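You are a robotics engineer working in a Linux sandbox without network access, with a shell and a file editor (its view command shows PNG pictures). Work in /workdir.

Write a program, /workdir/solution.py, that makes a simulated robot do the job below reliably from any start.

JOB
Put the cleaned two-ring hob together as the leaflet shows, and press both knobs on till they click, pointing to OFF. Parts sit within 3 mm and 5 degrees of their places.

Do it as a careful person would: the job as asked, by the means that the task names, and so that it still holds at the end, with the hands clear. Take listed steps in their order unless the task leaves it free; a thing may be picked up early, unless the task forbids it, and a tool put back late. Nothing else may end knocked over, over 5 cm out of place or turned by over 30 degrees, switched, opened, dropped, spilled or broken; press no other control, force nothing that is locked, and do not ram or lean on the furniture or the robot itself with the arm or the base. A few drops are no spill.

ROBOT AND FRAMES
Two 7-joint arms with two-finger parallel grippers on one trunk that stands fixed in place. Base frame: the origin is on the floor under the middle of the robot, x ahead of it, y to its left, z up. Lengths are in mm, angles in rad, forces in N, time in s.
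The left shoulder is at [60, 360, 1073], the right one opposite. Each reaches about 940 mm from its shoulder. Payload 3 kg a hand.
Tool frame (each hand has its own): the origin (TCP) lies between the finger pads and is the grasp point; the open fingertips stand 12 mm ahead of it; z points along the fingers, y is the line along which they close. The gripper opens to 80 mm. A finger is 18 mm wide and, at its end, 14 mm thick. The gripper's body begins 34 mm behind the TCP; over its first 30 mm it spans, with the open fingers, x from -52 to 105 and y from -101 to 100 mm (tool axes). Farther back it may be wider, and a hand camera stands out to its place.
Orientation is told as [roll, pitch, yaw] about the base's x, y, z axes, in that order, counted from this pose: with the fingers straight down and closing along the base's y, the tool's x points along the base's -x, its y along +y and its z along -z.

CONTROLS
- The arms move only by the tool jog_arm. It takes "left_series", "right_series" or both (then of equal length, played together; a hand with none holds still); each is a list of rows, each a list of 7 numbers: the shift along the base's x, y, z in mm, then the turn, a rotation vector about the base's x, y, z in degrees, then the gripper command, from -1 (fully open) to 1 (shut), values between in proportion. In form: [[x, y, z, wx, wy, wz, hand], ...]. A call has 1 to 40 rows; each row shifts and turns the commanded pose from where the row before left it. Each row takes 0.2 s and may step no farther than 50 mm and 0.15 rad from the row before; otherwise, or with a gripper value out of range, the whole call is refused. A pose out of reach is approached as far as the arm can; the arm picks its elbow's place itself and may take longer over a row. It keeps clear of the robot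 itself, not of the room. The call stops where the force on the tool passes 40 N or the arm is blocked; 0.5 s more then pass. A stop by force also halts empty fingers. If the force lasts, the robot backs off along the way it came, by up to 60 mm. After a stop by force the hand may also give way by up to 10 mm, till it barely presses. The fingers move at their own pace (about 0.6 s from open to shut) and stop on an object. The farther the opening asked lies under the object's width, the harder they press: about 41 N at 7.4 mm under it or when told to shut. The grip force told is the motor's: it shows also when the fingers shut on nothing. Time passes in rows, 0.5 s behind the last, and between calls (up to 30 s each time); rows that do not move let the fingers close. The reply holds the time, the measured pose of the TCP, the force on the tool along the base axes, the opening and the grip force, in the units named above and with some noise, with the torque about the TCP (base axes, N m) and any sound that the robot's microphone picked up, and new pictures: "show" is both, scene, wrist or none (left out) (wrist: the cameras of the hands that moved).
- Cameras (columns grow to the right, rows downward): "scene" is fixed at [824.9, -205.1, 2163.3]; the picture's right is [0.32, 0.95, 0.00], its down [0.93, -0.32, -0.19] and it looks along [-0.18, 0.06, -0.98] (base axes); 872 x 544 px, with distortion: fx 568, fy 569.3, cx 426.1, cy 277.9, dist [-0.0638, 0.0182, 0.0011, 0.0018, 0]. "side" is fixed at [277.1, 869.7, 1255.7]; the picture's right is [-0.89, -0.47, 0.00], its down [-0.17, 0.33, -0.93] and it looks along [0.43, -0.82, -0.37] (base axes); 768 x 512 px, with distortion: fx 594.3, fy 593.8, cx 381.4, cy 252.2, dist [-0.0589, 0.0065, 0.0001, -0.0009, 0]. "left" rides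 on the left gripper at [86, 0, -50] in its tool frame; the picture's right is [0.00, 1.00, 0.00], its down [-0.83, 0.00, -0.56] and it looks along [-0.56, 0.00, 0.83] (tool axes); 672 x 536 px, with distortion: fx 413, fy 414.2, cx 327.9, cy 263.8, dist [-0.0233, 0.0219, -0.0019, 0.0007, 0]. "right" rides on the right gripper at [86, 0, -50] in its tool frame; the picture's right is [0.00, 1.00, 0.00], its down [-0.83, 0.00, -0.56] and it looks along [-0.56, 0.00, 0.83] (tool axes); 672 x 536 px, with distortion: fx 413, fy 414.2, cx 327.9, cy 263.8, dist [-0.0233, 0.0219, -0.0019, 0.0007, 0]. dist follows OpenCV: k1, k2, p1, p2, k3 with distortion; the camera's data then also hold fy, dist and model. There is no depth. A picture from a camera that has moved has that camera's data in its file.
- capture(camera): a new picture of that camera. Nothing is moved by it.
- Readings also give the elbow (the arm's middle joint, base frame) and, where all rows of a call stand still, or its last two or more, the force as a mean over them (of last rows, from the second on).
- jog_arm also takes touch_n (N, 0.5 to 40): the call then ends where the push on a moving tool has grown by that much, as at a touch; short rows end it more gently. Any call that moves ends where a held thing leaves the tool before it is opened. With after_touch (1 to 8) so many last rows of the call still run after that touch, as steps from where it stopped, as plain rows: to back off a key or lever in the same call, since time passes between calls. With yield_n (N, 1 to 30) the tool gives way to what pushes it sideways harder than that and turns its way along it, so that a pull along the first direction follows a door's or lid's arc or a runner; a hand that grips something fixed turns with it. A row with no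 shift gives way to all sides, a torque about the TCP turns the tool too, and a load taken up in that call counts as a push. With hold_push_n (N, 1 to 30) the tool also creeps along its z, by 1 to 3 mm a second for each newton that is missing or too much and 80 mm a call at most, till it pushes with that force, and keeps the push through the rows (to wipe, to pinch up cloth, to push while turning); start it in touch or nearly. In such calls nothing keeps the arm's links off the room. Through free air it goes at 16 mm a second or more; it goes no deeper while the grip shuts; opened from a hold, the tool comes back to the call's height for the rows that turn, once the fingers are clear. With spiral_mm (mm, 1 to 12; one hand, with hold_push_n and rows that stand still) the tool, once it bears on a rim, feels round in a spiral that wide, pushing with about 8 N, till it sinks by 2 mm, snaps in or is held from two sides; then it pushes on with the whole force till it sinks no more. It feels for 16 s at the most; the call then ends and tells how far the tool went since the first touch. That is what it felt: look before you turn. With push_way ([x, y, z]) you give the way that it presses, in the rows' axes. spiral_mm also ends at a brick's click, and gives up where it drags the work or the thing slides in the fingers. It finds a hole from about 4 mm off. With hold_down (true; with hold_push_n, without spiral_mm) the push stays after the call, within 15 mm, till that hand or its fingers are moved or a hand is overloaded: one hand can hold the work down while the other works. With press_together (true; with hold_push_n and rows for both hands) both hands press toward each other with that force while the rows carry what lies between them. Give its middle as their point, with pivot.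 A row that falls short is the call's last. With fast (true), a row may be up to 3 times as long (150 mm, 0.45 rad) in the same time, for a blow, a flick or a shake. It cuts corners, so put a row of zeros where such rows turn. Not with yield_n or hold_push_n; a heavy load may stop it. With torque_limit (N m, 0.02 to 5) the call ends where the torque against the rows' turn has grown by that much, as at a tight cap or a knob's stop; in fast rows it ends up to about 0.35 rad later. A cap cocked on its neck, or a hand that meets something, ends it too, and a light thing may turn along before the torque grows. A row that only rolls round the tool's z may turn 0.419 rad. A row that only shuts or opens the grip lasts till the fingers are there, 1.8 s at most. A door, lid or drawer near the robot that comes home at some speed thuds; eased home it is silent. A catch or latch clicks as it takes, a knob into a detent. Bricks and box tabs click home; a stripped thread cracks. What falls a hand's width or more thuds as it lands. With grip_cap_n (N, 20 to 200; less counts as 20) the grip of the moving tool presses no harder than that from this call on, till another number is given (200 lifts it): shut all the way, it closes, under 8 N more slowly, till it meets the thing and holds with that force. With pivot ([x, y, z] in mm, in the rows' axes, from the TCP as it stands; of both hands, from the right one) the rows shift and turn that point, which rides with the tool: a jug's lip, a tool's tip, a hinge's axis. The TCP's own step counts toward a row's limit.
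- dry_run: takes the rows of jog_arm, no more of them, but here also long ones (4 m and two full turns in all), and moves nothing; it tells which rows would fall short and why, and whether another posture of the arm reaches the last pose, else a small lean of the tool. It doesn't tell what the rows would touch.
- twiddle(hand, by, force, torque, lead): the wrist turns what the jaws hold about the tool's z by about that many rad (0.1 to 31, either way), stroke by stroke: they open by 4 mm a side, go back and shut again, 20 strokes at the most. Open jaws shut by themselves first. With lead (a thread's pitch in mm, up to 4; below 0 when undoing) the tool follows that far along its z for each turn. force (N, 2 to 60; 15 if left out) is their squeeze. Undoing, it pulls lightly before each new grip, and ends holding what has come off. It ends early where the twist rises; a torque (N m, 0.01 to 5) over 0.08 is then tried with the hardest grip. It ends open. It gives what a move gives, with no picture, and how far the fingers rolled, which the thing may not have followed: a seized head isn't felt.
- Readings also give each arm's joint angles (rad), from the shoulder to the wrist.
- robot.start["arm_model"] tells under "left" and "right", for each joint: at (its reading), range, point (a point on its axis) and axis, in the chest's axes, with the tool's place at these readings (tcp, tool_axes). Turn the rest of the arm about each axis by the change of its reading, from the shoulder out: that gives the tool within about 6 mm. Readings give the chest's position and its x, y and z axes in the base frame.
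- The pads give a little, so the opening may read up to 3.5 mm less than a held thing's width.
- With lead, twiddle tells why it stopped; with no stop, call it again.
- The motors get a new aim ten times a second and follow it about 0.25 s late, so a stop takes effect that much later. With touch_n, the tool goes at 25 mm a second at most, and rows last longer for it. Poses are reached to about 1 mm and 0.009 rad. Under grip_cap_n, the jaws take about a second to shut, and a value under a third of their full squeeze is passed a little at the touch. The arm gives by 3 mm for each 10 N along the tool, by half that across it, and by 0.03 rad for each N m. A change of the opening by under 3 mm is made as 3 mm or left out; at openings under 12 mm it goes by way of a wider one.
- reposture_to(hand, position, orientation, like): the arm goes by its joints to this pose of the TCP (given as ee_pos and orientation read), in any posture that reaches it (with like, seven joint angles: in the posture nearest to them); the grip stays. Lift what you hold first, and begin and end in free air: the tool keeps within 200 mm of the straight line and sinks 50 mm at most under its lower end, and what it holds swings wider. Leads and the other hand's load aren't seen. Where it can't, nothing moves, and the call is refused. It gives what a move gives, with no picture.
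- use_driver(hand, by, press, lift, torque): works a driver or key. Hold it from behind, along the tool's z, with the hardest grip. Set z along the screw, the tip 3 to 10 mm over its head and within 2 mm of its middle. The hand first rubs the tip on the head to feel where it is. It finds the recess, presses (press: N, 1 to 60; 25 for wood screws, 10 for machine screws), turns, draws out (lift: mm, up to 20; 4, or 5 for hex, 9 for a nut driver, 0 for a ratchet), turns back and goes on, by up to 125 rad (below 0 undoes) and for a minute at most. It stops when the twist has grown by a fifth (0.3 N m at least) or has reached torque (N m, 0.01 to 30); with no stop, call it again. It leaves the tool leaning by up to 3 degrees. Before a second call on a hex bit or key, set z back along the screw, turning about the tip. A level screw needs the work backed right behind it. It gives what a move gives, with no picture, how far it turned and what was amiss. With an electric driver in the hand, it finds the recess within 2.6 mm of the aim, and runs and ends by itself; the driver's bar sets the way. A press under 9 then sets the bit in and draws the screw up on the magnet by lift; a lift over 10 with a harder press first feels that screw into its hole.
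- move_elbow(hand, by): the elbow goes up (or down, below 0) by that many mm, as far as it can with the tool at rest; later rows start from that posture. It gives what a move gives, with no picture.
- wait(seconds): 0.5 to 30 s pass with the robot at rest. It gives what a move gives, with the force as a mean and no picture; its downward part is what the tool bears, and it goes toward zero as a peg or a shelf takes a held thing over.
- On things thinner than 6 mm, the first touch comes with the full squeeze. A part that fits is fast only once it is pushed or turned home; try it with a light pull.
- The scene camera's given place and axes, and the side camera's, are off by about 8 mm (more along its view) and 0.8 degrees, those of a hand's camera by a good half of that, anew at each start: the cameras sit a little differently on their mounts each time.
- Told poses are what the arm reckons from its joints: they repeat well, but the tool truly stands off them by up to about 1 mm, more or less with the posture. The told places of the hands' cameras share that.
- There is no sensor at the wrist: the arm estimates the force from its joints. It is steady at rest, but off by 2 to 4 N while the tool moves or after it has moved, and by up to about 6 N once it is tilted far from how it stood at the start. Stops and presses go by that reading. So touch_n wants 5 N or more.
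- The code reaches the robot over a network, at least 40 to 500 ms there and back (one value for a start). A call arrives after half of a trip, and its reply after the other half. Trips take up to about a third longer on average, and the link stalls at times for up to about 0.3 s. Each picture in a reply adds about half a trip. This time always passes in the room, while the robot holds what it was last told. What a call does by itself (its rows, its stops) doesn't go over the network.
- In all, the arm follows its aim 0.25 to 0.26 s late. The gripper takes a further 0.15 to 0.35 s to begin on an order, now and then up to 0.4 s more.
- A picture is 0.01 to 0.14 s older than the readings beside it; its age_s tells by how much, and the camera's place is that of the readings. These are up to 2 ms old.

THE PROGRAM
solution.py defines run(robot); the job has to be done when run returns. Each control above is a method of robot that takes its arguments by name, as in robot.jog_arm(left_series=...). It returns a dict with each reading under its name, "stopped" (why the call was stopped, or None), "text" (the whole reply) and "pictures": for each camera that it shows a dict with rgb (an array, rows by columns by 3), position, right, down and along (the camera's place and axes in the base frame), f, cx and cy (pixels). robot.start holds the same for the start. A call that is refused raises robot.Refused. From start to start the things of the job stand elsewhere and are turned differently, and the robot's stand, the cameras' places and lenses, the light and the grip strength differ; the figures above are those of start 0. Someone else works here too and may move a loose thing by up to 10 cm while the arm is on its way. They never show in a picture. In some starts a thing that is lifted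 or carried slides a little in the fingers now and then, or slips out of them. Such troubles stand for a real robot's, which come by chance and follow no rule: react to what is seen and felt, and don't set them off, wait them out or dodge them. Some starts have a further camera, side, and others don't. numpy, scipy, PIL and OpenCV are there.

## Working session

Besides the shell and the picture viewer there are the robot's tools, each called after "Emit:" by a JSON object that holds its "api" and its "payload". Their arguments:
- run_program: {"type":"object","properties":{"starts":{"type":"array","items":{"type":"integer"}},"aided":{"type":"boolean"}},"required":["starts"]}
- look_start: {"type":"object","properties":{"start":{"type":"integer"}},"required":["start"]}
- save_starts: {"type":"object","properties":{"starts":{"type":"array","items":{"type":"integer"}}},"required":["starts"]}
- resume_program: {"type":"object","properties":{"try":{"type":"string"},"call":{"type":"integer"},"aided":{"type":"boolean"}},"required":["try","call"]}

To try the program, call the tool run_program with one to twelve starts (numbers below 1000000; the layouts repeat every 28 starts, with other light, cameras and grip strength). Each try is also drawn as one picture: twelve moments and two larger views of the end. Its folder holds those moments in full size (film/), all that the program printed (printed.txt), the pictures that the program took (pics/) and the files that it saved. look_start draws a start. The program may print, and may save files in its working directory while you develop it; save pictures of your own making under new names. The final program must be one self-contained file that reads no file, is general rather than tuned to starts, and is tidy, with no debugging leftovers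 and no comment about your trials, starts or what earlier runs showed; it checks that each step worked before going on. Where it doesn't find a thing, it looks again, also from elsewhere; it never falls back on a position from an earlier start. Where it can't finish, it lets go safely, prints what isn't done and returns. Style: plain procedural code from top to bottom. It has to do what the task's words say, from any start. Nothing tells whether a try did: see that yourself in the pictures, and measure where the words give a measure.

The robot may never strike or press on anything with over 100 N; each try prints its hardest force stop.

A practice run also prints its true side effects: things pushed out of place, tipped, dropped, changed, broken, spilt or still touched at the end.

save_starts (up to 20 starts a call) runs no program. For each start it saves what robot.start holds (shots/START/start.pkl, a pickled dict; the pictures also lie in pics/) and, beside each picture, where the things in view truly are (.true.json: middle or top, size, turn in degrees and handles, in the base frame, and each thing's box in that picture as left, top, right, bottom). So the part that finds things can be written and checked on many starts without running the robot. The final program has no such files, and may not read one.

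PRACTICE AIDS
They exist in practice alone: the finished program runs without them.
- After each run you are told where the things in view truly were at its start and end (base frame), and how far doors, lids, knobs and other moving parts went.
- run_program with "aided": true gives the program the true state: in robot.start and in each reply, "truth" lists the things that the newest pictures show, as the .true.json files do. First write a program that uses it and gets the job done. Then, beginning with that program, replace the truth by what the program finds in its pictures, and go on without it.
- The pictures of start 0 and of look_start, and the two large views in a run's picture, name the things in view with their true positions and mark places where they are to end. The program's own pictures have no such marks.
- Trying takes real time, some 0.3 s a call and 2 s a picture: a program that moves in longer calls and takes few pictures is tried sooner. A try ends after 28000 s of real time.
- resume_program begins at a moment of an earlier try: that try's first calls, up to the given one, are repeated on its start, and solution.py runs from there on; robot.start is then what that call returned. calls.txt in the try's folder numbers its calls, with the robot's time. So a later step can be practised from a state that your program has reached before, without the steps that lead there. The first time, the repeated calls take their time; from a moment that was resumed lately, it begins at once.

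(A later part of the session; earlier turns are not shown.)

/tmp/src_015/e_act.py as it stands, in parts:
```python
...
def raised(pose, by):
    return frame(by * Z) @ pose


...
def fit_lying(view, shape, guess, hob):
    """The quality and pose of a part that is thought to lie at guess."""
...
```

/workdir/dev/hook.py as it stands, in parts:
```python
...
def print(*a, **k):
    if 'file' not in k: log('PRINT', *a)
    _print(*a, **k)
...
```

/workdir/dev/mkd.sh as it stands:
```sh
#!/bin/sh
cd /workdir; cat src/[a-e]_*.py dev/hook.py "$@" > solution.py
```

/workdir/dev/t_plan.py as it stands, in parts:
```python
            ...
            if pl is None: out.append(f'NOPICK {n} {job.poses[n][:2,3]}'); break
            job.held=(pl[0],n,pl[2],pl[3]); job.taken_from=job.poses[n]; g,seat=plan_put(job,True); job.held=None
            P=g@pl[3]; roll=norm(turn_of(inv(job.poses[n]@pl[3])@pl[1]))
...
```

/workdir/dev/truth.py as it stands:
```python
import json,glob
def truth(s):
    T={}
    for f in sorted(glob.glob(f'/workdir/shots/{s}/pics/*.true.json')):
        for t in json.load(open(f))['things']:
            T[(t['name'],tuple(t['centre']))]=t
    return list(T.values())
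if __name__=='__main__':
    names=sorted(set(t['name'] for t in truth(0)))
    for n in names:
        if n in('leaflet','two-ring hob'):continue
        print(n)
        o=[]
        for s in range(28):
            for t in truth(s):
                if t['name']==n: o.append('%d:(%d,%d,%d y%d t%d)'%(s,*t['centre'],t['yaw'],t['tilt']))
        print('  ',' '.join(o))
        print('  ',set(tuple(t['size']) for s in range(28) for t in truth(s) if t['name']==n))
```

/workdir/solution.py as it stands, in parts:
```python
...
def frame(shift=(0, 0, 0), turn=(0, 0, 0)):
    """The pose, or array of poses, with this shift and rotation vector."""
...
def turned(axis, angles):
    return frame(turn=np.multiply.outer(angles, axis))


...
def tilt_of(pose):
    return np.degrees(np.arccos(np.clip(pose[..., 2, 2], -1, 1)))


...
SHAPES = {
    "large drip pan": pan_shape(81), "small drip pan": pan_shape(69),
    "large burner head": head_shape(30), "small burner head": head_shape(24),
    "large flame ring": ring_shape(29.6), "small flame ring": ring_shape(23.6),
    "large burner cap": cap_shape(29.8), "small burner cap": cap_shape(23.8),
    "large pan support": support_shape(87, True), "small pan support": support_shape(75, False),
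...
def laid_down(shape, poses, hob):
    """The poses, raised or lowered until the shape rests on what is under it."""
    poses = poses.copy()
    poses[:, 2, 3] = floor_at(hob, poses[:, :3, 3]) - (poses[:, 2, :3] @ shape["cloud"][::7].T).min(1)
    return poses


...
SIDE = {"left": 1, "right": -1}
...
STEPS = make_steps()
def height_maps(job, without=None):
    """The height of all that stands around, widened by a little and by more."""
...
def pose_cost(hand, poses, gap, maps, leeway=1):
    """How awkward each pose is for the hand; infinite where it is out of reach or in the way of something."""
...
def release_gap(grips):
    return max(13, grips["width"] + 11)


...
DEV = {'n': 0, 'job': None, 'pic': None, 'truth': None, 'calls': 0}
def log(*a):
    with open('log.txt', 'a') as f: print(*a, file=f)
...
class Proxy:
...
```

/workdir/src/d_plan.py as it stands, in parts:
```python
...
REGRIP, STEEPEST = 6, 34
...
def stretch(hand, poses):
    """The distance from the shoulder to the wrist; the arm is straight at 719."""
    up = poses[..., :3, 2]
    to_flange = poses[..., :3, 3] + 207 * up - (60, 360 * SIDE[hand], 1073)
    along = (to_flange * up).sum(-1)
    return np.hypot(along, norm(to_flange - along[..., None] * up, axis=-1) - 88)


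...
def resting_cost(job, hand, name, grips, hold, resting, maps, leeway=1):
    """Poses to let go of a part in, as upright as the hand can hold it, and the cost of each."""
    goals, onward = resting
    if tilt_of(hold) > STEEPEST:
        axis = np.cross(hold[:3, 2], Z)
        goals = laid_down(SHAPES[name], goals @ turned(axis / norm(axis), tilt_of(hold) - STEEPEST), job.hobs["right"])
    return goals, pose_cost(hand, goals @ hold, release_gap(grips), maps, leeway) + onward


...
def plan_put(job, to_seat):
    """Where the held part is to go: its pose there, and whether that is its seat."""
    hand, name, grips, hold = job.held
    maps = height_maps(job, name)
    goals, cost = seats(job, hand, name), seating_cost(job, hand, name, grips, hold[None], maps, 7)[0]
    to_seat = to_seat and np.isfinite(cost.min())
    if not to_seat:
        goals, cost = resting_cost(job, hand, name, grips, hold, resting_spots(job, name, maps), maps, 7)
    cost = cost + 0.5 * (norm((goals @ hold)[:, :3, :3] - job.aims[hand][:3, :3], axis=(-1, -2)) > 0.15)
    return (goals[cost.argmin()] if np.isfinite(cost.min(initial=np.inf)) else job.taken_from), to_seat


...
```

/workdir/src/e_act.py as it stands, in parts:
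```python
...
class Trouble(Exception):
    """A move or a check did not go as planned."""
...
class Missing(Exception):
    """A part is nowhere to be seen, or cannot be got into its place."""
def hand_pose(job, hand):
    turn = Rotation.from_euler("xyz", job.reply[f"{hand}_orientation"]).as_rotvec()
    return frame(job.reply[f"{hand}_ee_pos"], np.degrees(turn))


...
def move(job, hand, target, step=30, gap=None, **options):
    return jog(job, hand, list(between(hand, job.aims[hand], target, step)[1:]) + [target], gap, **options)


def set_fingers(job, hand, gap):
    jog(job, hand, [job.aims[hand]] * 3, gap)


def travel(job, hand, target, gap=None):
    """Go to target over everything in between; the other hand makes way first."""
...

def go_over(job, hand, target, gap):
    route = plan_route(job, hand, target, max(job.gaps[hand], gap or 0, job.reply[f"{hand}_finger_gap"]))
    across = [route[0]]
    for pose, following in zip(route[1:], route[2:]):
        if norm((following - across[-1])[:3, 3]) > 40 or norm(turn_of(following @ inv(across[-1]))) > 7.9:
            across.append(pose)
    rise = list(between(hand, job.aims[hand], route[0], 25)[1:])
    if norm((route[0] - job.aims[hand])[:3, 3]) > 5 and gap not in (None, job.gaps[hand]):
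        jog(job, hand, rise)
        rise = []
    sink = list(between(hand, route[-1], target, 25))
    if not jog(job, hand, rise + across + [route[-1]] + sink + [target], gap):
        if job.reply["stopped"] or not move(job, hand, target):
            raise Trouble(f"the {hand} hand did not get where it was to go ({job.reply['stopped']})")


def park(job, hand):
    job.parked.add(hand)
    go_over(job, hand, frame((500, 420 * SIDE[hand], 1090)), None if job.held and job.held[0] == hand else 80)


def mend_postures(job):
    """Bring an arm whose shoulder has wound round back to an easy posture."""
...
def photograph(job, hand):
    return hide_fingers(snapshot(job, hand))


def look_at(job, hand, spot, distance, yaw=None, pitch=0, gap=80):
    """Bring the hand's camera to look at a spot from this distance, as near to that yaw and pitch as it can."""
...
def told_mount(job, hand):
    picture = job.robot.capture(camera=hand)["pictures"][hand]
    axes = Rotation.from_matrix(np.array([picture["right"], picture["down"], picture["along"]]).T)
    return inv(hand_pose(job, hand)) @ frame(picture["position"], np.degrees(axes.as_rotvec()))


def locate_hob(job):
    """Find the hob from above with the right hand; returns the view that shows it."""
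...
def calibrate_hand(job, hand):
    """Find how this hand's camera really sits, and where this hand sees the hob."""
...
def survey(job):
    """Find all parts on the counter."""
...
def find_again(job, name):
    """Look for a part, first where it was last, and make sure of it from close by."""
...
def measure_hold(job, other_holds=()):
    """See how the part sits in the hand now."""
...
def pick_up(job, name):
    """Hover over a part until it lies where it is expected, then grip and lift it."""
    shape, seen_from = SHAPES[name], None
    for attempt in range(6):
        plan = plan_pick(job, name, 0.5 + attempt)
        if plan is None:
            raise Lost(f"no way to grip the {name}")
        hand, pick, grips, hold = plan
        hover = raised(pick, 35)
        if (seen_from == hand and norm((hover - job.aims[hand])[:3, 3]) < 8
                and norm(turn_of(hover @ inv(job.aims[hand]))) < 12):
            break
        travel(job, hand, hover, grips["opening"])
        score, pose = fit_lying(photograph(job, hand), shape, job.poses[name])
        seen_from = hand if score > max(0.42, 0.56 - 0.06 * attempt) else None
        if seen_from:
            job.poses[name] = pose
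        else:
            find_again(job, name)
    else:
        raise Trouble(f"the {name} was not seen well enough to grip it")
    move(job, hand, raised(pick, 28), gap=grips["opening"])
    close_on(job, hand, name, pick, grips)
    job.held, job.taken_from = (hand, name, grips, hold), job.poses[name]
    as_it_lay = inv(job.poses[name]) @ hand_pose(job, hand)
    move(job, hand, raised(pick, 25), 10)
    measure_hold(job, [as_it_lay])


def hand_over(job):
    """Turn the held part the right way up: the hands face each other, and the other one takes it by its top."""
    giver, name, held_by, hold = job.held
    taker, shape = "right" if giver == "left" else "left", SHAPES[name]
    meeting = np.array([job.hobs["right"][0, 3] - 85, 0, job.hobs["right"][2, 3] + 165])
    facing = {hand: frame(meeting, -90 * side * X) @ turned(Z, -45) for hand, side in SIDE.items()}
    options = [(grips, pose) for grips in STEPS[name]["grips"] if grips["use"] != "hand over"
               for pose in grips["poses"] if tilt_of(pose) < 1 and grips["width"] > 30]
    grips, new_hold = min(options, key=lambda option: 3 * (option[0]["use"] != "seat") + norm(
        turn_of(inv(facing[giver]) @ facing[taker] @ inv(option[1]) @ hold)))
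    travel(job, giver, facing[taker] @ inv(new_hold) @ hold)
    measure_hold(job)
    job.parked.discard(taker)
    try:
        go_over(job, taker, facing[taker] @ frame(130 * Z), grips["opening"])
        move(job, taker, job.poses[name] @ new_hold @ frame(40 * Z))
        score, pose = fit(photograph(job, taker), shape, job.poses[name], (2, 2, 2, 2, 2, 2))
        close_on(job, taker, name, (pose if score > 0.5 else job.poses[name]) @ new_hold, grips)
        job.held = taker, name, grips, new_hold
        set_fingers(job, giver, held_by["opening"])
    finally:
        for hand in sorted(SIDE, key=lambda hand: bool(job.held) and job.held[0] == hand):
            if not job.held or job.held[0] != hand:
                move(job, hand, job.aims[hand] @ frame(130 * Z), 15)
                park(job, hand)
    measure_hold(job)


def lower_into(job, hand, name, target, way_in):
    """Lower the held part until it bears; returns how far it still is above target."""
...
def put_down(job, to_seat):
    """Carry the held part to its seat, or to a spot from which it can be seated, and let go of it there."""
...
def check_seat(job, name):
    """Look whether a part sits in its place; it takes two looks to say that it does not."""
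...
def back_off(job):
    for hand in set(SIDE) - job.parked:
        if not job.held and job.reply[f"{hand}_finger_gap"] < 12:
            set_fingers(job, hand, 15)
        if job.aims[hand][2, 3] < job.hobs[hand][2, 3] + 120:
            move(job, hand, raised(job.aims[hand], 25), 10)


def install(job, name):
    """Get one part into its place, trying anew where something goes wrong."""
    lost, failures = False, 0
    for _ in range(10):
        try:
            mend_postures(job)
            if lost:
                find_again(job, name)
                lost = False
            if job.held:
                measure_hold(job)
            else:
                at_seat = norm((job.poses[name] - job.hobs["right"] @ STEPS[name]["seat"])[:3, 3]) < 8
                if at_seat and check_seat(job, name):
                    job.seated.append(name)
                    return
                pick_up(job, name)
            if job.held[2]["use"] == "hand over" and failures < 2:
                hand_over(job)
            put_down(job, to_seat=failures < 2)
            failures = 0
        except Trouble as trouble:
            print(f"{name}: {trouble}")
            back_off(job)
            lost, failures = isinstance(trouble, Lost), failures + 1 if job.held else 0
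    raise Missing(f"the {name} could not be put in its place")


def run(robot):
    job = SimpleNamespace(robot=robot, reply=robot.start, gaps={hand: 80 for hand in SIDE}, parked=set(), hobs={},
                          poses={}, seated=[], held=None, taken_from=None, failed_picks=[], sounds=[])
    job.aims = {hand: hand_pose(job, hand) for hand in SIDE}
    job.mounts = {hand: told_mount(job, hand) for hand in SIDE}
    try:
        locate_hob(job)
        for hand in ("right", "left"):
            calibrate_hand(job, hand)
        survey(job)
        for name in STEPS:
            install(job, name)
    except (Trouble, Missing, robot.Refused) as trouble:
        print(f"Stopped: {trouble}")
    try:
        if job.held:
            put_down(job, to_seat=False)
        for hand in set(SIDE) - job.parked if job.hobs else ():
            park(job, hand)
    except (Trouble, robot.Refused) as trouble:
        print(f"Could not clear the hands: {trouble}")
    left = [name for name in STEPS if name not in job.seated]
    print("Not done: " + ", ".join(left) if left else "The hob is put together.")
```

```bash
cd /workdir && export OMP_NUM_THREADS=1
(timeout 500 python dev/t_plan.py 14 15 16 17 18 19 20 > /tmp/p1.txt 2>&1 & timeout 500 python dev/t_plan.py 21 22 23 24 25 26 27 > /tmp/p2.txt 2>&1; wait; cat /tmp/p1.txt /tmp/p2.txt)
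python - <<'E'
import sys; sys.path.insert(0,'/workdir/dev')
from truth import truth
for t in truth(5): print(t['name'],t['centre'],t['yaw'],t['foot_top_z'])
E
grep -A8 "== large burner head" runs/015_start5/log.txt
```

```text
14 2s lpan:l y45 t13 r12>y-15 | span:r y-45 t19 r6>y-0 | shead:l y30 t0 r0>y-10 @648,0,898
15 2s lpan:l y44 t19 r6>y-0 | span:r y-16 t13 r12>y-0 | shead:l y5 t0 r0>y-10 @648,0,898
16 2s lpan:l y45 t19 r6>y-15 | span:r y-20 t19 r6>y-0 | shead:l y12 t0 r0>y-40 @648,0,898 | lknob:l y26 t8 r0>y-75 @594,210,898
17 2s lpan:l y16 t13 r12>y-15 | span:r y-36 t19 r6>y0 | shead:l y-107 t0 r0>y-0 @648,0,898 | lknob:l y-12 t8 r0>y60 @621,390,822
18 1s lpan:l y45 t19 r6>y-15 | span:r y-45 t19 r6>y-0 | shead:l y-52 t0 r0>y-0 @648,0,898
19 1s lpan:l y45 t13 r12>y-15 | span:r y-45 t13 r12>y-0 | shead:l y57 t0 r0>y-40 @621,210,898 | wring:r y33 t17 r7>y-0
20 2s lpan:l y45 t19 r6>y-15 | span:r y-43 t13 r12>y-0 | shead:l y-132 t0 r0>y-0 @648,0,898 | lknob:l y-15 t15 r0>y30 @594,120,898
21 2s lpan:l y15 t13 r12>y0 | span:r y-15 t13 r12>y-0 | shead:l y-5 t0 r0>y20 @648,0,898 | wring:r y38 t17 r7>y-0 | lknob:l y2 t15 r0>y-45 @594,-120,898
22 2s lpan:l y15 t19 r6>y-15 | span:r y-45 t13 r12>y-0 | lhead:r y-18 t34 r7>y-30 @621,210,898 | shead:l y33 t0 r0>y20 @648,0,898 | lcap:l y11 t27 r0>y-0
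23 1s lpan:l y49 t13 r12>y-15 | span:r y-45 t13 r12>y-0 | shead:l y40 t0 r0>y-40 @648,0,898
24 2s lpan:l y45 t19 r6>y-15 | span:r y2 t13 r12>y-0 | shead:l y-33 t0 r0>y10 @648,0,898 | lknob:l y-31 t8 r0>y30 @594,120,898
25 2s lpan:l y45 t13 r12>y-15 | span:r y-45 t19 r6>y-0 | shead:l y42 t0 r0>y-10 @648,0,898 | lknob:l y3 t33 r0>y-15 @594,-180,898 | rknob:r y-35 t21 r0>y30 @594,120,898
26 1s lpan:l y45 t13 r12>y-15 | span:r y-51 t19 r6>y-0 | shead:l y30 t0 r0>y-10 @648,0,898 | sring:r y-32 t15 r0>y-0 | lknob:l y-9 t15 r0>y0 @594,-120,898
27 2s lpan:l y2 t7 r18>y-15 | span:r y-47 t13 r12>y-0 | shead:l y6 t0 r0>y0 @648,0,898 | lcap:l y18 t21 r0>y-0 | lknob:l y3 t8 r0>y-60 @594,210,898
large drip pan [842.0, 303.0, 832.0] -92.0 [823.0, 841.0]
large burner head [549.0, -626.0, 837.0] 14.0 [804.0, 869.0]
large flame ring [688.0, 460.0, 832.0] -92.0 [823.0, 842.0]
large burner cap [783.0, 456.0, 830.0] -92.0 [823.0, 837.0]
large pan support [645.0, 307.0, 861.0] -92.0 [823.0, 899.0]
small drip pan [831.0, -455.0, 832.0] -90.0 [823.0, 841.0]
small burner head [590.0, 488.0, 836.0] 57.0 [823.0, 849.0]
small flame ring [650.0, -787.0, 829.0] -165.0 [820.0, 839.0]
small burner cap [715.0, -710.0, 829.0] 17.0 [817.0, 841.0]
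small pan support [644.0, -450.0, 856.0] -90.0 [823.0, 889.0]
wok ring [866.0, -721.0, 834.0] 26.0 [819.0, 849.0]
two-ring hob knob [913.0, 523.0, 837.0] -158.0 [823.0, 852.0]
two-ring hob knob [705.0, -605.0, 837.0] 139.0 [823.0, 852.0]
leaflet [898.0, -80.0, 1090.0] -90.0 [940.0, 1240.0]
two-ring hob [701.0, -90.0, 875.0] -90.0 [820.0, 930.0]
drying mat [744.0, 373.0, 821.0] -92.0 [820.0, 823.0]
== large burner head call 76 t 214.7 cpu 54
   pick plan ('right', '(545.7,-620.8,846.2 y88.8 t4.7)', 60, True, 'reach 450')
   look v27 q0.69 (556.3,-622.3,826.4 y100.9 t34.7) moved [ 8.6 -1.5  5.1]  ERR [ 0.7 -0.7  0.8] dyaw -3 ttilt 34
   pick plan ('right', '(543.1,-621.6,847.5 y141.1 t24.1)', 60, True, 'reach 396')
   look v28 q0.83 (556.2,-622.0,825.9 y100.8 t34.3) moved [-0.1  0.3 -0.5]  ERR [ 0.6 -0.4  0.4] dyaw -3 ttilt 34
   pick plan ('right', '(543.1,-621.3,847.1 y141.0 t23.7)', 60, True, 'reach 397')
      #82 r {'touch_n': 8} [ 543.  -621.5  846.6] F [0.7, 0.5, 0.0] gap 80.1  []
   hold v29 q0.78 gap 58.8 (555.8,-622.3,866.2 y101.0 t34.1) change [ 1.5 -2.3  0.6] [-5.2 -4.4 -0.9]  ERR [ 0.2 -0.6  0.7] dyaw -3 ttilt 34
   hold v30 q0.72 gap 58.8 (730.2,50.3,929.2 y-0.2 t0.7) change [0.2 0.4 0.3] [ 0.7  0.2 -0. ]  ERR [0.2 0.2 1.2] dyaw 2 ttilt 0
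```

```bash
cd /workdir && python - <<'E'
s=open('src/e_act.py').read()
a=s.index("def install(job, name):"); b=s.index("def run(robot):")
s=s[:a]+'''def install(job, name):
    """Get one part into its place, trying anew where something goes wrong."""
    upset, lost, failures = False, False, 0
    for _ in range(12):
        try:
            if upset:
                back_off(job)
            mend_postures(job)
            if lost:
                find_again(job, name)
            upset = lost = False
            if job.held:
                measure_hold(job)
            else:
                at_seat = norm((job.poses[name] - job.hobs["right"] @ STEPS[name]["seat"])[:3, 3]) < 8
                if at_seat and check_seat(job, name):
                    job.seated.append(name)
                    return
                pick_up(job, name)
            if job.held[2]["use"] == "hand over" and failures < 2:
                hand_over(job)
            put_down(job, to_seat=failures < 2)
            failures = 0
        except Trouble as trouble:
            print(f"{name}: {trouble}")
            upset, lost, failures = True, lost or isinstance(trouble, Lost), failures + 1 if job.held else 0
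    raise Missing(f"the {name} could not be put in its place")


'''+s[b:]
open('src/e_act.py','w').write(s)
E
cat > dev/x3.py <<'E'

def mk(robot):
    job = SimpleNamespace(robot=robot, reply=robot.start, gaps={hand: 80 for hand in SIDE}, parked=set(), hobs={},
                          poses={}, seated=[], held=None, taken_from=None, failed_picks=[], sounds=[])
    job.aims = {hand: hand_pose(job, hand) for hand in SIDE}
    job.mounts = {hand: told_mount(job, hand) for hand in SIDE}
    return job
def flip(job, name, spot):
    log('== flip', name, 'call', DEV['calls'])
    pick_up(job, name)
    uses = [g['use'] for g in STEPS[name]['grips']]
    for g in STEPS[name]['grips']: g['use'] = 'seat' if g['use'] == 'hand over' else 'hand over'
    old = tilt_of
    globals()['FLIPPING'] = True
    try: hand_over(job)
    finally:
        globals()['FLIPPING'] = False
        for g, u in zip(STEPS[name]['grips'], uses): g['use'] = u
    hand, _, grips, hold = job.held
    hob = job.hobs[hand]
    goals = laid_down(SHAPES[name], hob @ frame(spot) @ turned(Z, np.arange(0, 360, 15)) @ turned(X, 180), hob)
    goal = goals[pose_cost(hand, goals @ hold, 60, height_maps(job, name), 7).argmin()]
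    travel(job, hand, raised(goal @ hold, 15))
    measure_hold(job)
    hold = job.held[3]
    lower_into(job, hand, name, goal @ hold, 4)
    job.held, job.poses[name] = None, hand_pose(job, hand) @ inv(hold)
    set_fingers(job, hand, release_gap(grips))
    move(job, hand, job.aims[hand] @ frame(25 * Z), 8)
    for yaw, d in ((0, 140), (60, 140), (-60, 200), (0, 300)):
        look_at(job, hand, job.poses[name][:3, 3], d, yaw)
        fit_lying(photograph(job, hand), SHAPES[name], job.poses[name])
def run(robot):
    robot = Proxy(robot); job = mk(robot)
    locate_hob(job)
    for hand in ("right", "left"): calibrate_hand(job, hand)
    survey(job)
    for name, spot in FLIPS:
        try: flip(job, name, spot)
        except Trouble as t:
            print('flip', name, t); back_off(job)
            if job.held: put_down(job, False)
    for name in STEPS:
        if name in dict(FLIPS): find_again(job, name)
        install(job, name)
    for hand in set(SIDE) - job.parked: park(job, hand)
FLIPS = [('small burner cap', (-110, -200, 0)), ('large burner cap', (-120, 200, 0)), ('small flame ring', (-110, -110, 0))]
E
sed -i 's/if tilt_of(pose) < 1 and grips\["width"\] > 30\]/if abs(pose[2, 2]) > 0.999 and grips["width"] > 30]/' src/e_act.py; grep -n "abs(pose\[2, 2\])" src/e_act.py
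sh dev/mkd.sh dev/x3.py; python -c "exec(open('solution.py').read())"
```

```text
338:               for pose in grips["poses"] if abs(pose[2, 2]) > 0.999 and grips["width"] > 30]
```

Emit:
{"api": "run_program", "payload": {"starts": [3], "aided": true}}

```text
start 3: the program crashed; ended at 158 s after 61 calls; force stops 1, the hardest at 40 N; side effects: twin stove is still touched; twin small cap is still touched; picture: runs/016_start3/film.png
truly, at the start (base frame, mm): large drip pan middle [851.0, 255.0, 832.0], turned -90.0 degrees; large burner head middle [573.0, -679.0, 836.0], turned -13.0 degrees; large flame ring middle [701.0, 437.0, 832.0], turned -30.0 degrees; large burner cap middle [793.0, 397.0, 830.0], turned 8.0 degrees; large pan support middle [654.0, 250.0, 861.0], turned -90.0 degrees; small drip pan middle [825.0, -525.0, 832.0], turned -89.0 degrees; small burner head middle [566.0, 426.0, 836.0], turned 161.0 degrees; small flame ring middle [684.0, -712.0, 832.0], turned 79.0 degrees; small burner cap middle [603.0, -826.0, 827.0], turned -38.0 degrees; small pan support middle [638.0, -523.0, 856.0], turned -89.0 degrees; wok ring middle [825.0, -760.0, 835.0], turned 94.0 degrees; two-ring hob knob middle [866.0, 442.0, 837.0], turned -12.0 degrees; two-ring hob knob middle [715.0, -791.0, 836.0], turned -33.0 degrees; two-ring hob middle [701.0, -140.0, 875.0], turned -90.0 degrees; leaflet middle [898.0, -130.0, 1090.0], turned -90.0 degrees; drying mat middle [750.0, 320.0, 821.0], turned -90.0 degrees
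truly, at the end (base frame, mm): large drip pan middle [851.0, 255.0, 832.0], turned -90.0 degrees; large burner head middle [573.0, -679.0, 836.0], turned -13.0 degrees; large flame ring middle [701.0, 437.0, 832.0], turned -30.0 degrees; large burner cap middle [793.0, 397.0, 830.0], turned 8.0 degrees; large pan support middle [654.0, 250.0, 861.0], turned -90.0 degrees; small drip pan middle [825.0, -525.0, 832.0], turned -89.0 degrees; small burner head middle [566.0, 426.0, 836.0], turned 161.0 degrees; small flame ring middle [684.0, -712.0, 832.0], turned 79.0 degrees; small burner cap middle [601.0, -96.0, 936.0], turned -64.0 degrees; small pan support middle [638.0, -523.0, 856.0], turned -89.0 degrees; wok ring middle [825.0, -760.0, 835.0], turned 94.0 degrees; two-ring hob knob middle [866.0, 442.0, 837.0], turned -12.0 degrees; two-ring hob knob middle [715.0, -791.0, 836.0], turned -33.0 degrees; two-ring hob middle [701.0, -140.0, 875.0], turned -90.0 degrees; top left dish cupboard drawer middle [671.0, -65.0, 647.0], slid to 0.0 (shut 0.0, open 308.0); leaflet middle [898.0, -130.0, 1090.0], turned -90.0 degrees
truly, parts that move: top right dish cupboard drawer slides from 0 (shut) to 308 (open) mm: 0 at the start, 0 to 0 on the way, 0 at the end; top left dish cupboard drawer slides from 0 (shut) to 308 (open) mm: 0 at the start, 0 to 0 on the way, 0 at the end; right dish cupboard door turns from 0 (shut) to 108 (open) degrees: 0 at the start, 0 to 0 on the way, 0 at the end
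flip small burner cap the left hand did not get where it was to go (None)
Traceback (most recent call last):
  File "solution.py", line 1536, in run
    try: flip(job, name, spot)
         ~~~~^^^^^^^^^^^^^^^^^
  File "solution.py", line 1520, in flip
    travel(job, hand, raised(goal @ hold, 15))
    ~~~~~~^^^^^^^^^^^^^^^^^^^^^^^^^^^^^^^^^^^^
  File "solution.py", line 942, in travel
    go_over(job, hand, target, gap)
    ~~~~~~~^^^^^^^^^^^^^^^^^^^^^^^^
  File "solution.py", line 958, in go_over
    raise Trouble(f"the {hand} hand did not get where it was to go ({job.reply['stopped']})")
<run_path>.Trouble: the left hand did not get where it was to go (None)

During handling of the above exception, another exception occurred:

Traceback (most recent call last):
  File "solution.py", line 1539, in run
    if job.held: put_down(job, False)
                 ~~~~~~~~^^^^^^^^^^^^
  File "solution.py", line 1258, in put_down
    travel(job, hand, hover)
    ~~~~~~^^^^^^^^^^^^^^^^^^
  File "solution.py", line 942, in travel
    go_over(job, hand, target, gap)
    ~~~~~~~^^^^^^^^^^^^^^^^^^^^^^^^
  File "solution.py", line 958, in go_over
    raise Trouble(f"the {hand} hand did not get where it was to go ({job.reply['stopped']})")
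<run_path>.Trouble: the left hand did not get where it was to go (stopped in row 4 (left hand): the force on the tool passed its limit at 40 N (the readings are from after the stop); the commanded pose is now the measured one)
```

```bash
cd /workdir; cat runs/016_start3/log.txt | cut -c1-420; tail -15 runs/016_start3/calls.txt | cut -c1-200
```

```text
calibrated right hob (728.8,-129.7,897.9 y0.1 t0.0) mount change [ 0.8  0.  -0.1] [ 0.  -0.3  0.2] pics 3 6
calibrated left hob (728.9,-129.9,897.9 y-0.1 t0.0) mount change [ 2.6 -2.1  2.9] [ 0.1 -0.1 -0. ] pics 7 10
  survey pics 11 14 cpu 40
      large drip pan (851.3,256.2,822.2 y-0.0 t0.0)
      small drip pan (825.0,-525.1,822.2 y-0.0 t0.2)
      large burner head (574.2,-673.9,822.2 y77.1 t0.7)
      small burner head (564.6,420.4,822.0 y-107.5 t1.4)
      large flame ring (703.0,436.6,820.4 y-0.0 t0.4)
      small flame ring (684.4,-711.0,821.0 y0.0 t1.9)
      large burner cap (794.9,396.6,821.2 y0.0 t0.1)
      small burner cap (601.7,-825.4,821.3 y-0.0 t0.6)
      large pan support (653.6,250.6,822.7 y0.1 t0.3)
      small pan support (637.7,-523.0,822.3 y0.7 t0.4)
      wok ring (825.8,-759.5,822.0 y0.0 t0.7)
      left knob (868.2,441.7,821.1 y77.5 t2.0)
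      right knob (715.8,-789.9,820.6 y53.9 t4.5)
== flip small burner cap call 34
   pick plan ('right', '(601.9,-825.3,839.5 y-0.0 t0.6)', 48, 'seat', 'reach 628')
   look v15 q0.93 (603.2,-825.8,819.9 y-0.0 t0.1) moved [ 1.5 -0.4 -1.3]  ERR [ 0.2  0.2 -0.1] dyaw 0 ttilt 0
   pick plan ('right', '(603.2,-825.8,838.1 y-0.0 t0.1)', 48, 'seat', 'reach 628')
      #38 r {'touch_n': 8} [ 603.3 -825.8  838. ] F [0.0, -0.4, 0.8] gap 69.9  []
   hold v16 q0.88 gap 46.7 (603.3,-825.8,845.6 y-0.0 t0.3) change [-0.  -0.   0.5] [-0.2 -0.3 -0.1]  ERR [0.2 0.2 0.6] dyaw 0 ttilt 0
  HAND OVER right call 41
   hold v17 q0.86 gap 46.4 (643.5,-1.5,1062.6 y-44.6 t90.1) change [-0.2 -0.1  0.2] [-0.2  0.3  0. ]  ERR [-0.5 -0.5  0.6] dyaw 0 ttilt 90
      #47 l {'touch_n': 8} [ 643.7   -1.6 1063.6] F [1.8, 1.7, -2.2] gap 69.9  []
   hold v19 q0.73 gap 46.4 (643.9,-1.5,1062.8 y-45.8 t90.1) change [ 0.1 -0.6 -0.4] [-0.1 -0.  -0. ]  ERR [-0.2 -0.5 -0.2] dyaw 0 ttilt 90
      SHORT #53 left goal (618.6,-330.4,926.9 y-90.1 t0.1) now (638.4,-262.4,932.6 y-81.0 t18.4) q [0.869, 1.265, -0.339, 0.483, 0.586, 1.218, -0.768] elbow [290.1, 129.2, 1094.1] reach 803 ['left hand out of reach, approached as far as the arm can: row 17 (row 17: the arm is stretched; short by 15.0 mm and 0.07 rad)', "left joints allow a turn about the tool's z of: [2.967, -2.793]"]
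      SHORT #54 left goal (618.6,-330.4,926.9 y-90.1 t0.1) now (637.5,-262.9,932.5 y-81.1 t18.1) q [0.864, 1.278, -0.326, 0.457, 0.565, 1.229, -0.754] elbow [291.1, 130.0, 1088.9] reach 803 ['left hand out of reach, approached as far as the arm can: row 1 (row 1: the arm is stretched; short by 23.0 mm and 0.105 rad)', "left joints allow a turn about the tool's z of: [2.967, -2.793]"]
PRINT flip small burner cap the left hand did not get where it was to go (None)
   put plan: set down (594.0,-249.9,920.5 y0.1 t145.9) hand (594.2,-250.2,920.9 y-46.9 t34.0)
   hold v20 q0.76 gap 46.2 (594.0,-251.3,934.4 y1.5 t146.0) change [-0.1  0.4  0.4] [-0.2  0.3 -0. ]  ERR [ 0.5 -0.9 -0.4] dyaw 0 ttilt 146
   put plan: set down (620.6,80.2,920.7 y0.1 t145.7) hand (620.6,80.4,921.2 y-175.7 t34.0)
   hold v21 q0.81 gap 46.2 (618.8,79.5,934.8 y1.8 t145.7) change [-0.  -0.1 -0.2] [0.2 0.3 0. ]  ERR [-0.8 -0.4  0. ] dyaw 0 ttilt 145
   put plan: set down (603.2,-825.8,819.9 y-0.0 t0.1) hand (603.3,-825.5,819.6 y107.2 t179.4)
      #61 l {} [605.9 -92.7 939.9] F [1.1, 0.7, -1.8] gap 46.2 stopped in row 4 (left hand): the force on the tool passed its limit at 40 N (the readings are from after the  []
      SHORT #61 left goal (603.3,-825.5,833.6 y107.2 t179.4) now (605.9,-92.7,939.9 y169.7 t56.4) q [0.291, 1.236, 0.496, 0.644, 0.375, 1.836, -2.721] elbow [357.1, 229.9, 1108.0] reach 1296 ["left joints allow a turn about the tool's z of: [1.047, -4.887]", 'stops so far: 1, the hardest at 40 N', 'stopped in row 4 (left hand): the force on the tool passed its limit at 40 N (the readings are from after the stop); the
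47 124.7 s jog_arm
48 126.8 s jog_arm
49 128.5 s jog_arm
50 131.1 s jog_arm
51 135.3 s jog_arm
52 135.4 s capture
53 140.1 s jog_arm
54 141.0 s jog_arm
55 142.4 s jog_arm
56 145.5 s jog_arm
57 145.6 s capture
58 153.3 s jog_arm
59 153.4 s capture
60 156.2 s jog_arm
61 157.4 s jog_arm
```

View /workdir/runs/016_start3/film.png

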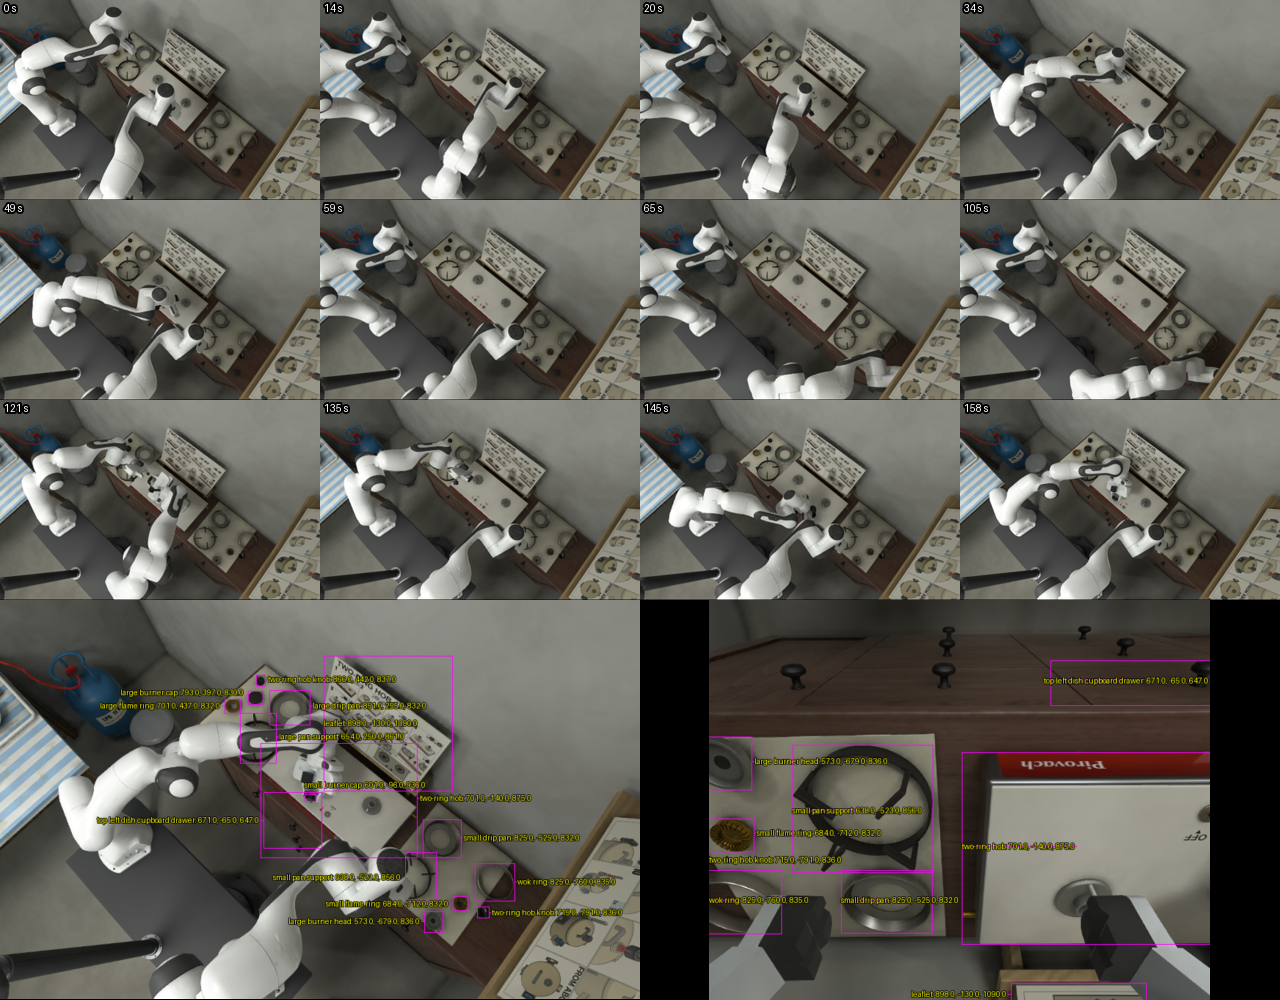

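```bash
cd /workdir && python - <<'E'
s=open('src/d_plan.py').read()
s=s.replace('''    goals, onward = resting
    if tilt_of(hold) > STEEPEST:
        axis = np.cross(hold[:3, 2], Z)
        goals = laid_down(SHAPES[name], goals @ turned(axis / norm(axis), tilt_of(hold) - STEEPEST), job.hobs["right"])
''','''    goals, onward = resting
    if tilt_of(hold) > STEEPEST:
        axis = np.cross(hold[:3, 2], Z)
        lean = turned(X, 180) if tilt_of(hold) > 135 else turned(axis / norm(axis), tilt_of(hold) - STEEPEST)
        goals = laid_down(SHAPES[name], goals @ lean, job.hobs["right"])
''')
s=s.replace('''    return (goals[cost.argmin()] if np.isfinite(cost.min(initial=np.inf)) else job.taken_from), to_seat
''','''    return (goals[cost.argmin()] if np.isfinite(cost.min(initial=np.inf)) else job.picked_at @ inv(hold)), to_seat
''')
open('src/d_plan.py','w').write(s)
s=open('src/e_act.py').read()
s=s.replace("job.held, job.taken_from = (hand, name, grips, hold), job.poses[name]","job.held, job.picked_at = (hand, name, grips, hold), pick")
s=s.replace("taken_from=None","picked_at=None")
s=s.replace('''def go_over(job, hand, target, gap):
''','''def go_over(job, hand, target, gap):
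    if stretch(hand, target) > 730 or tilt_of(target) > 110:
        raise Trouble(f"the {hand} hand cannot reach there")
''')
open('src/e_act.py','w').write(s)
s=open('dev/x3.py').read()
a=s.index("    hand, _, grips, hold = job.held"); b=s.index("    for yaw, d in")
s=s[:a]+"    hand = job.held[0]\n    put_down(job, False)\n"+s[b:]
s=s.replace("taken_from","picked_at")
s=s.replace("FLIPS = [('small burner cap', (-110, -200, 0)), ('large burner cap', (-120, 200, 0)), ('small flame ring', (-110, -110, 0))]","FLIPS = [('small burner cap', 0), ('large burner cap', 0), ('small flame ring', 0)]")
open('dev/x3.py','w').write(s)
s=open('dev/t_plan.py').read()
s=s.replace("job.taken_from=job.poses[n]","job.picked_at=pl[1]").replace("taken_from","picked_at")
open('dev/t_plan.py','w').write(s)
E
cp dev/x3.py dev/x4.py; echo "FLIPS = [('large burner head', 0), ('small burner head', 0), ('left knob', 0), ('large flame ring', 0)] if abs(FIRST) < 1 else FLIPS" >/dev/null
python - <<'E'
s=open('/workdir/dev/x3.py').read()
s=s.replace("    for name, spot in FLIPS:\n","    if job.hobs['right'][1, 3] > -100: FLIPS[:] = [('large burner head', 0), ('small burner head', 0), ('left knob', 0), ('large flame ring', 0)]\n    for name, spot in FLIPS:\n")
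open('/workdir/dev/x3.py','w').write(s)
E
rm dev/x4.py; sh dev/mkd.sh dev/x3.py; python -c "exec(open('solution.py').read())"; grep "calibrated right" runs/015_start*/log.txt | cut -c1-100
```

```text
runs/015_start0/log.txt:calibrated right hob (729.2,-130.6,897.0 y0.0 t0.0) mount change [ 1.4 -0.6 
runs/015_start1/log.txt:calibrated right hob (728.6,-79.8,897.8 y0.1 t0.0) mount change [-0.7 -0.4  
runs/015_start10/log.txt:calibrated right hob (728.9,-180.5,897.8 y-0.0 t0.0) mount change [-0.5 -0.
runs/015_start11/log.txt:calibrated right hob (729.9,-80.4,899.2 y-0.0 t0.0) mount change [ 0.9 -0. 
runs/015_start22/log.txt:calibrated right hob (729.2,-80.6,898.2 y-0.0 t0.0) mount change [ 0.8 -0.2
runs/015_start3/log.txt:calibrated right hob (729.1,-129.8,897.9 y0.0 t0.0) mount change [ 0.8 -0.1 
runs/015_start4/log.txt:calibrated right hob (729.5,-80.1,897.2 y0.0 t0.0) mount change [ 0.8 -0.3  
runs/015_start5/log.txt:calibrated right hob (729.5,-79.8,898.8 y0.0 t0.0) mount change [-0.6  0.1 -
runs/015_start6/log.txt:calibrated right hob (729.3,-80.3,898.3 y0.1 t0.0) mount change [-0.6 -0.4  
runs/015_start7/log.txt:calibrated right hob (729.0,-80.2,897.7 y-0.1 t0.0) mount change [-0.4 -2.1 
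runs/015_start8/log.txt:calibrated right hob (729.2,-79.9,898.2 y-0.0 t0.0) mount change [-0.8 -0.8 
runs/015_start9/log.txt:calibrated right hob (729.7,-130.0,899.1 y-0.0 t0.0) mount change [ 0.1 -0.9
```

Emit:
{"api": "run_program", "payload": {"starts": [3,6], "aided": true}}

```text
start 3: the program ran to its end; ended at 889 s after 427 calls; force stops 1, the hardest at 40 N; side effects: none; picture: runs/017_start3/film.png
truly, at the start (base frame, mm): large drip pan middle [851.0, 255.0, 832.0], turned -90.0 degrees; large burner head middle [573.0, -679.0, 836.0], turned -13.0 degrees; large flame ring middle [701.0, 437.0, 832.0], turned -30.0 degrees; large burner cap middle [793.0, 397.0, 830.0], turned 8.0 degrees; large pan support middle [654.0, 250.0, 861.0], turned -90.0 degrees; small drip pan middle [825.0, -525.0, 832.0], turned -89.0 degrees; small burner head middle [566.0, 426.0, 836.0], turned 161.0 degrees; small flame ring middle [684.0, -712.0, 832.0], turned 79.0 degrees; small burner cap middle [603.0, -826.0, 827.0], turned -38.0 degrees; small pan support middle [638.0, -523.0, 856.0], turned -89.0 degrees; wok ring middle [825.0, -760.0, 835.0], turned 94.0 degrees; two-ring hob knob middle [866.0, 442.0, 837.0], turned -12.0 degrees; two-ring hob knob middle [715.0, -791.0, 836.0], turned -33.0 degrees; two-ring hob middle [701.0, -140.0, 875.0], turned -90.0 degrees; leaflet middle [898.0, -130.0, 1090.0], turned -90.0 degrees; drying mat middle [750.0, 320.0, 821.0], turned -90.0 degrees
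truly, at the end (base frame, mm): large drip pan middle [729.0, 0.0, 907.0], turned -149.0 degrees; large burner head middle [724.0, 0.0, 917.0], turned -89.0 degrees; large flame ring middle [729.0, -1.0, 931.0], turned -30.0 degrees; large burner cap middle [729.0, 0.0, 942.0], turned 143.0 degrees; large pan support middle [729.0, 0.0, 936.0], turned -90.0 degrees; small drip pan middle [729.0, -266.0, 907.0], turned -44.0 degrees; small burner head middle [725.0, -265.0, 917.0], turned -89.0 degrees; small flame ring middle [729.0, -265.0, 931.0], turned 134.0 degrees; small burner cap middle [729.0, -265.0, 948.0], turned 37.0 degrees; small pan support middle [729.0, -265.0, 931.0], turned -90.0 degrees; wok ring middle [729.0, 0.0, 976.0], turned 107.0 degrees; two-ring hob knob middle [601.0, -90.0, 915.0], turned -90.0 degrees; two-ring hob knob middle [601.0, -170.0, 915.0], turned -90.0 degrees; drying mat middle [751.0, 319.0, 821.0], turned -90.0 degrees; drying mat middle [744.0, -604.0, 821.0], turned -89.0 degrees; two-ring hob middle [701.0, -140.0, 875.0], turned -90.0 degrees
truly, parts that move: top right dish cupboard drawer slides from 0 (shut) to 308 (open) mm: 0 at the start, 0 to 0 on the way, 0 at the end; top left dish cupboard drawer slides from 0 (shut) to 308 (open) mm: 0 at the start, 0 to 0 on the way, 0 at the end; right dish cupboard door turns from 0 (shut) to 108 (open) degrees: 0 at the start, 0 to 0 on the way, 0 at the end
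flip small burner cap the small burner cap does not keep still in the hand
small flame ring: the fingers did not close on the small flame ring

start 6: the program crashed; ended at 392 s after 155 calls; force stops 0; side effects: twin large ring is still touched; picture: runs/017_start6/film.png
truly, at the start (base frame, mm): large drip pan middle [854.0, 315.0, 832.0], turned -90.0 degrees; large burner head middle [578.0, -578.0, 836.0], turned -95.0 degrees; large flame ring middle [695.0, 466.0, 832.0], turned -90.0 degrees; large burner cap middle [777.0, 519.0, 830.0], turned -25.0 degrees; large pan support middle [657.0, 311.0, 861.0], turned -90.0 degrees; small drip pan middle [831.0, -455.0, 832.0], turned -90.0 degrees; small burner head middle [591.0, 461.0, 836.0], turned 136.0 degrees; small flame ring middle [725.0, -642.0, 832.0], turned -156.0 degrees; small burner cap middle [637.0, -775.0, 827.0], turned -126.0 degrees; small pan support middle [644.0, -450.0, 856.0], turned -90.0 degrees; wok ring middle [859.0, -643.0, 835.0], turned 156.0 degrees; two-ring hob knob middle [918.0, 504.0, 837.0], turned 9.0 degrees; two-ring hob knob middle [656.0, -694.0, 837.0], turned -116.0 degrees; leaflet middle [898.0, -80.0, 1090.0], turned -90.0 degrees; two-ring hob middle [701.0, -90.0, 875.0], turned -90.0 degrees; drying mat middle [754.0, 381.0, 821.0], turned -90.0 degrees
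truly, at the end (base frame, mm): large drip pan middle [854.0, 315.0, 832.0], turned -90.0 degrees; large burner head middle [671.0, -82.0, 911.0], turned 90.0 degrees; large flame ring middle [626.0, 87.0, 943.0], turned 26.0 degrees; large burner cap middle [777.0, 519.0, 830.0], turned -25.0 degrees; large pan support middle [657.0, 311.0, 861.0], turned -90.0 degrees; small drip pan middle [831.0, -455.0, 832.0], turned -90.0 degrees; small burner head middle [643.0, 14.0, 911.0], turned 60.0 degrees; small flame ring middle [725.0, -642.0, 832.0], turned -156.0 degrees; small burner cap middle [637.0, -775.0, 827.0], turned -126.0 degrees; small pan support middle [644.0, -450.0, 856.0], turned -90.0 degrees; wok ring middle [859.0, -643.0, 835.0], turned 156.0 degrees; two-ring hob knob middle [594.0, -203.0, 912.0], turned -80.0 degrees; two-ring hob knob middle [656.0, -694.0, 837.0], turned -116.0 degrees; two-ring hob middle [701.0, -90.0, 875.0], turned -90.0 degrees; top left dish cupboard drawer middle [671.0, -15.0, 647.0], slid to 0.0 (shut 0.0, open 308.0); leaflet middle [898.0, -80.0, 1090.0], turned -90.0 degrees
truly, parts that move: top left dish cupboard drawer slides from 0 (shut) to 308 (open) mm: 0 at the start, 0 to 0 on the way, 0 at the end; top right dish cupboard drawer slides from 0 (shut) to 308 (open) mm: 0 at the start, 0 to 0 on the way, 0 at the end; left dish cupboard door turns from 0 (shut) to 108 (open) degrees: 0 at the start, 0 to 0 on the way, 0 at the end
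flip left knob the left hand cannot reach there
flip large flame ring the right hand did not get where it was to go (None)
Traceback (most recent call last):
  File "solution.py", line 1531, in run
    try: flip(job, name, spot)
         ~~~~^^^^^^^^^^^^^^^^^
  File "solution.py", line 1520, in flip
    put_down(job, False)
    ~~~~~~~~^^^^^^^^^^^^
  File "solution.py", line 1261, in put_down
    travel(job, hand, hover)
    ~~~~~~^^^^^^^^^^^^^^^^^^
  File "solution.py", line 943, in travel
    go_over(job, hand, target, gap)
    ~~~~~~~^^^^^^^^^^^^^^^^^^^^^^^^
  File "solution.py", line 961, in go_over
    raise Trouble(f"the {hand} hand did not get where it was to go ({job.reply['stopped']})")
<run_path>.Trouble: the right hand did not get where it was to go (None)

During handling of the above exception, another exception occurred:

Traceback (most recent call last):
  File "solution.py", line 1534, in run
    if job.held: put_down(job, False)
                 ~~~~~~~~^^^^^^^^^^^^
  File "solution.py", line 1261, in put_down
    travel(job, hand, hover)
    ~~~~~~^^^^^^^^^^^^^^^^^^
  File "solution.py", line 943, in travel
    go_over(job, hand, target, gap)
    ~~~~~~~^^^^^^^^^^^^^^^^^^^^^^^^
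  File "solution.py", line 961, in go_over
    raise Trouble(f"the {hand} hand did not get where it was to go ({job.reply['stopped']})")
<run_path>.Trouble: the right hand did not get where it was to go (None)
```

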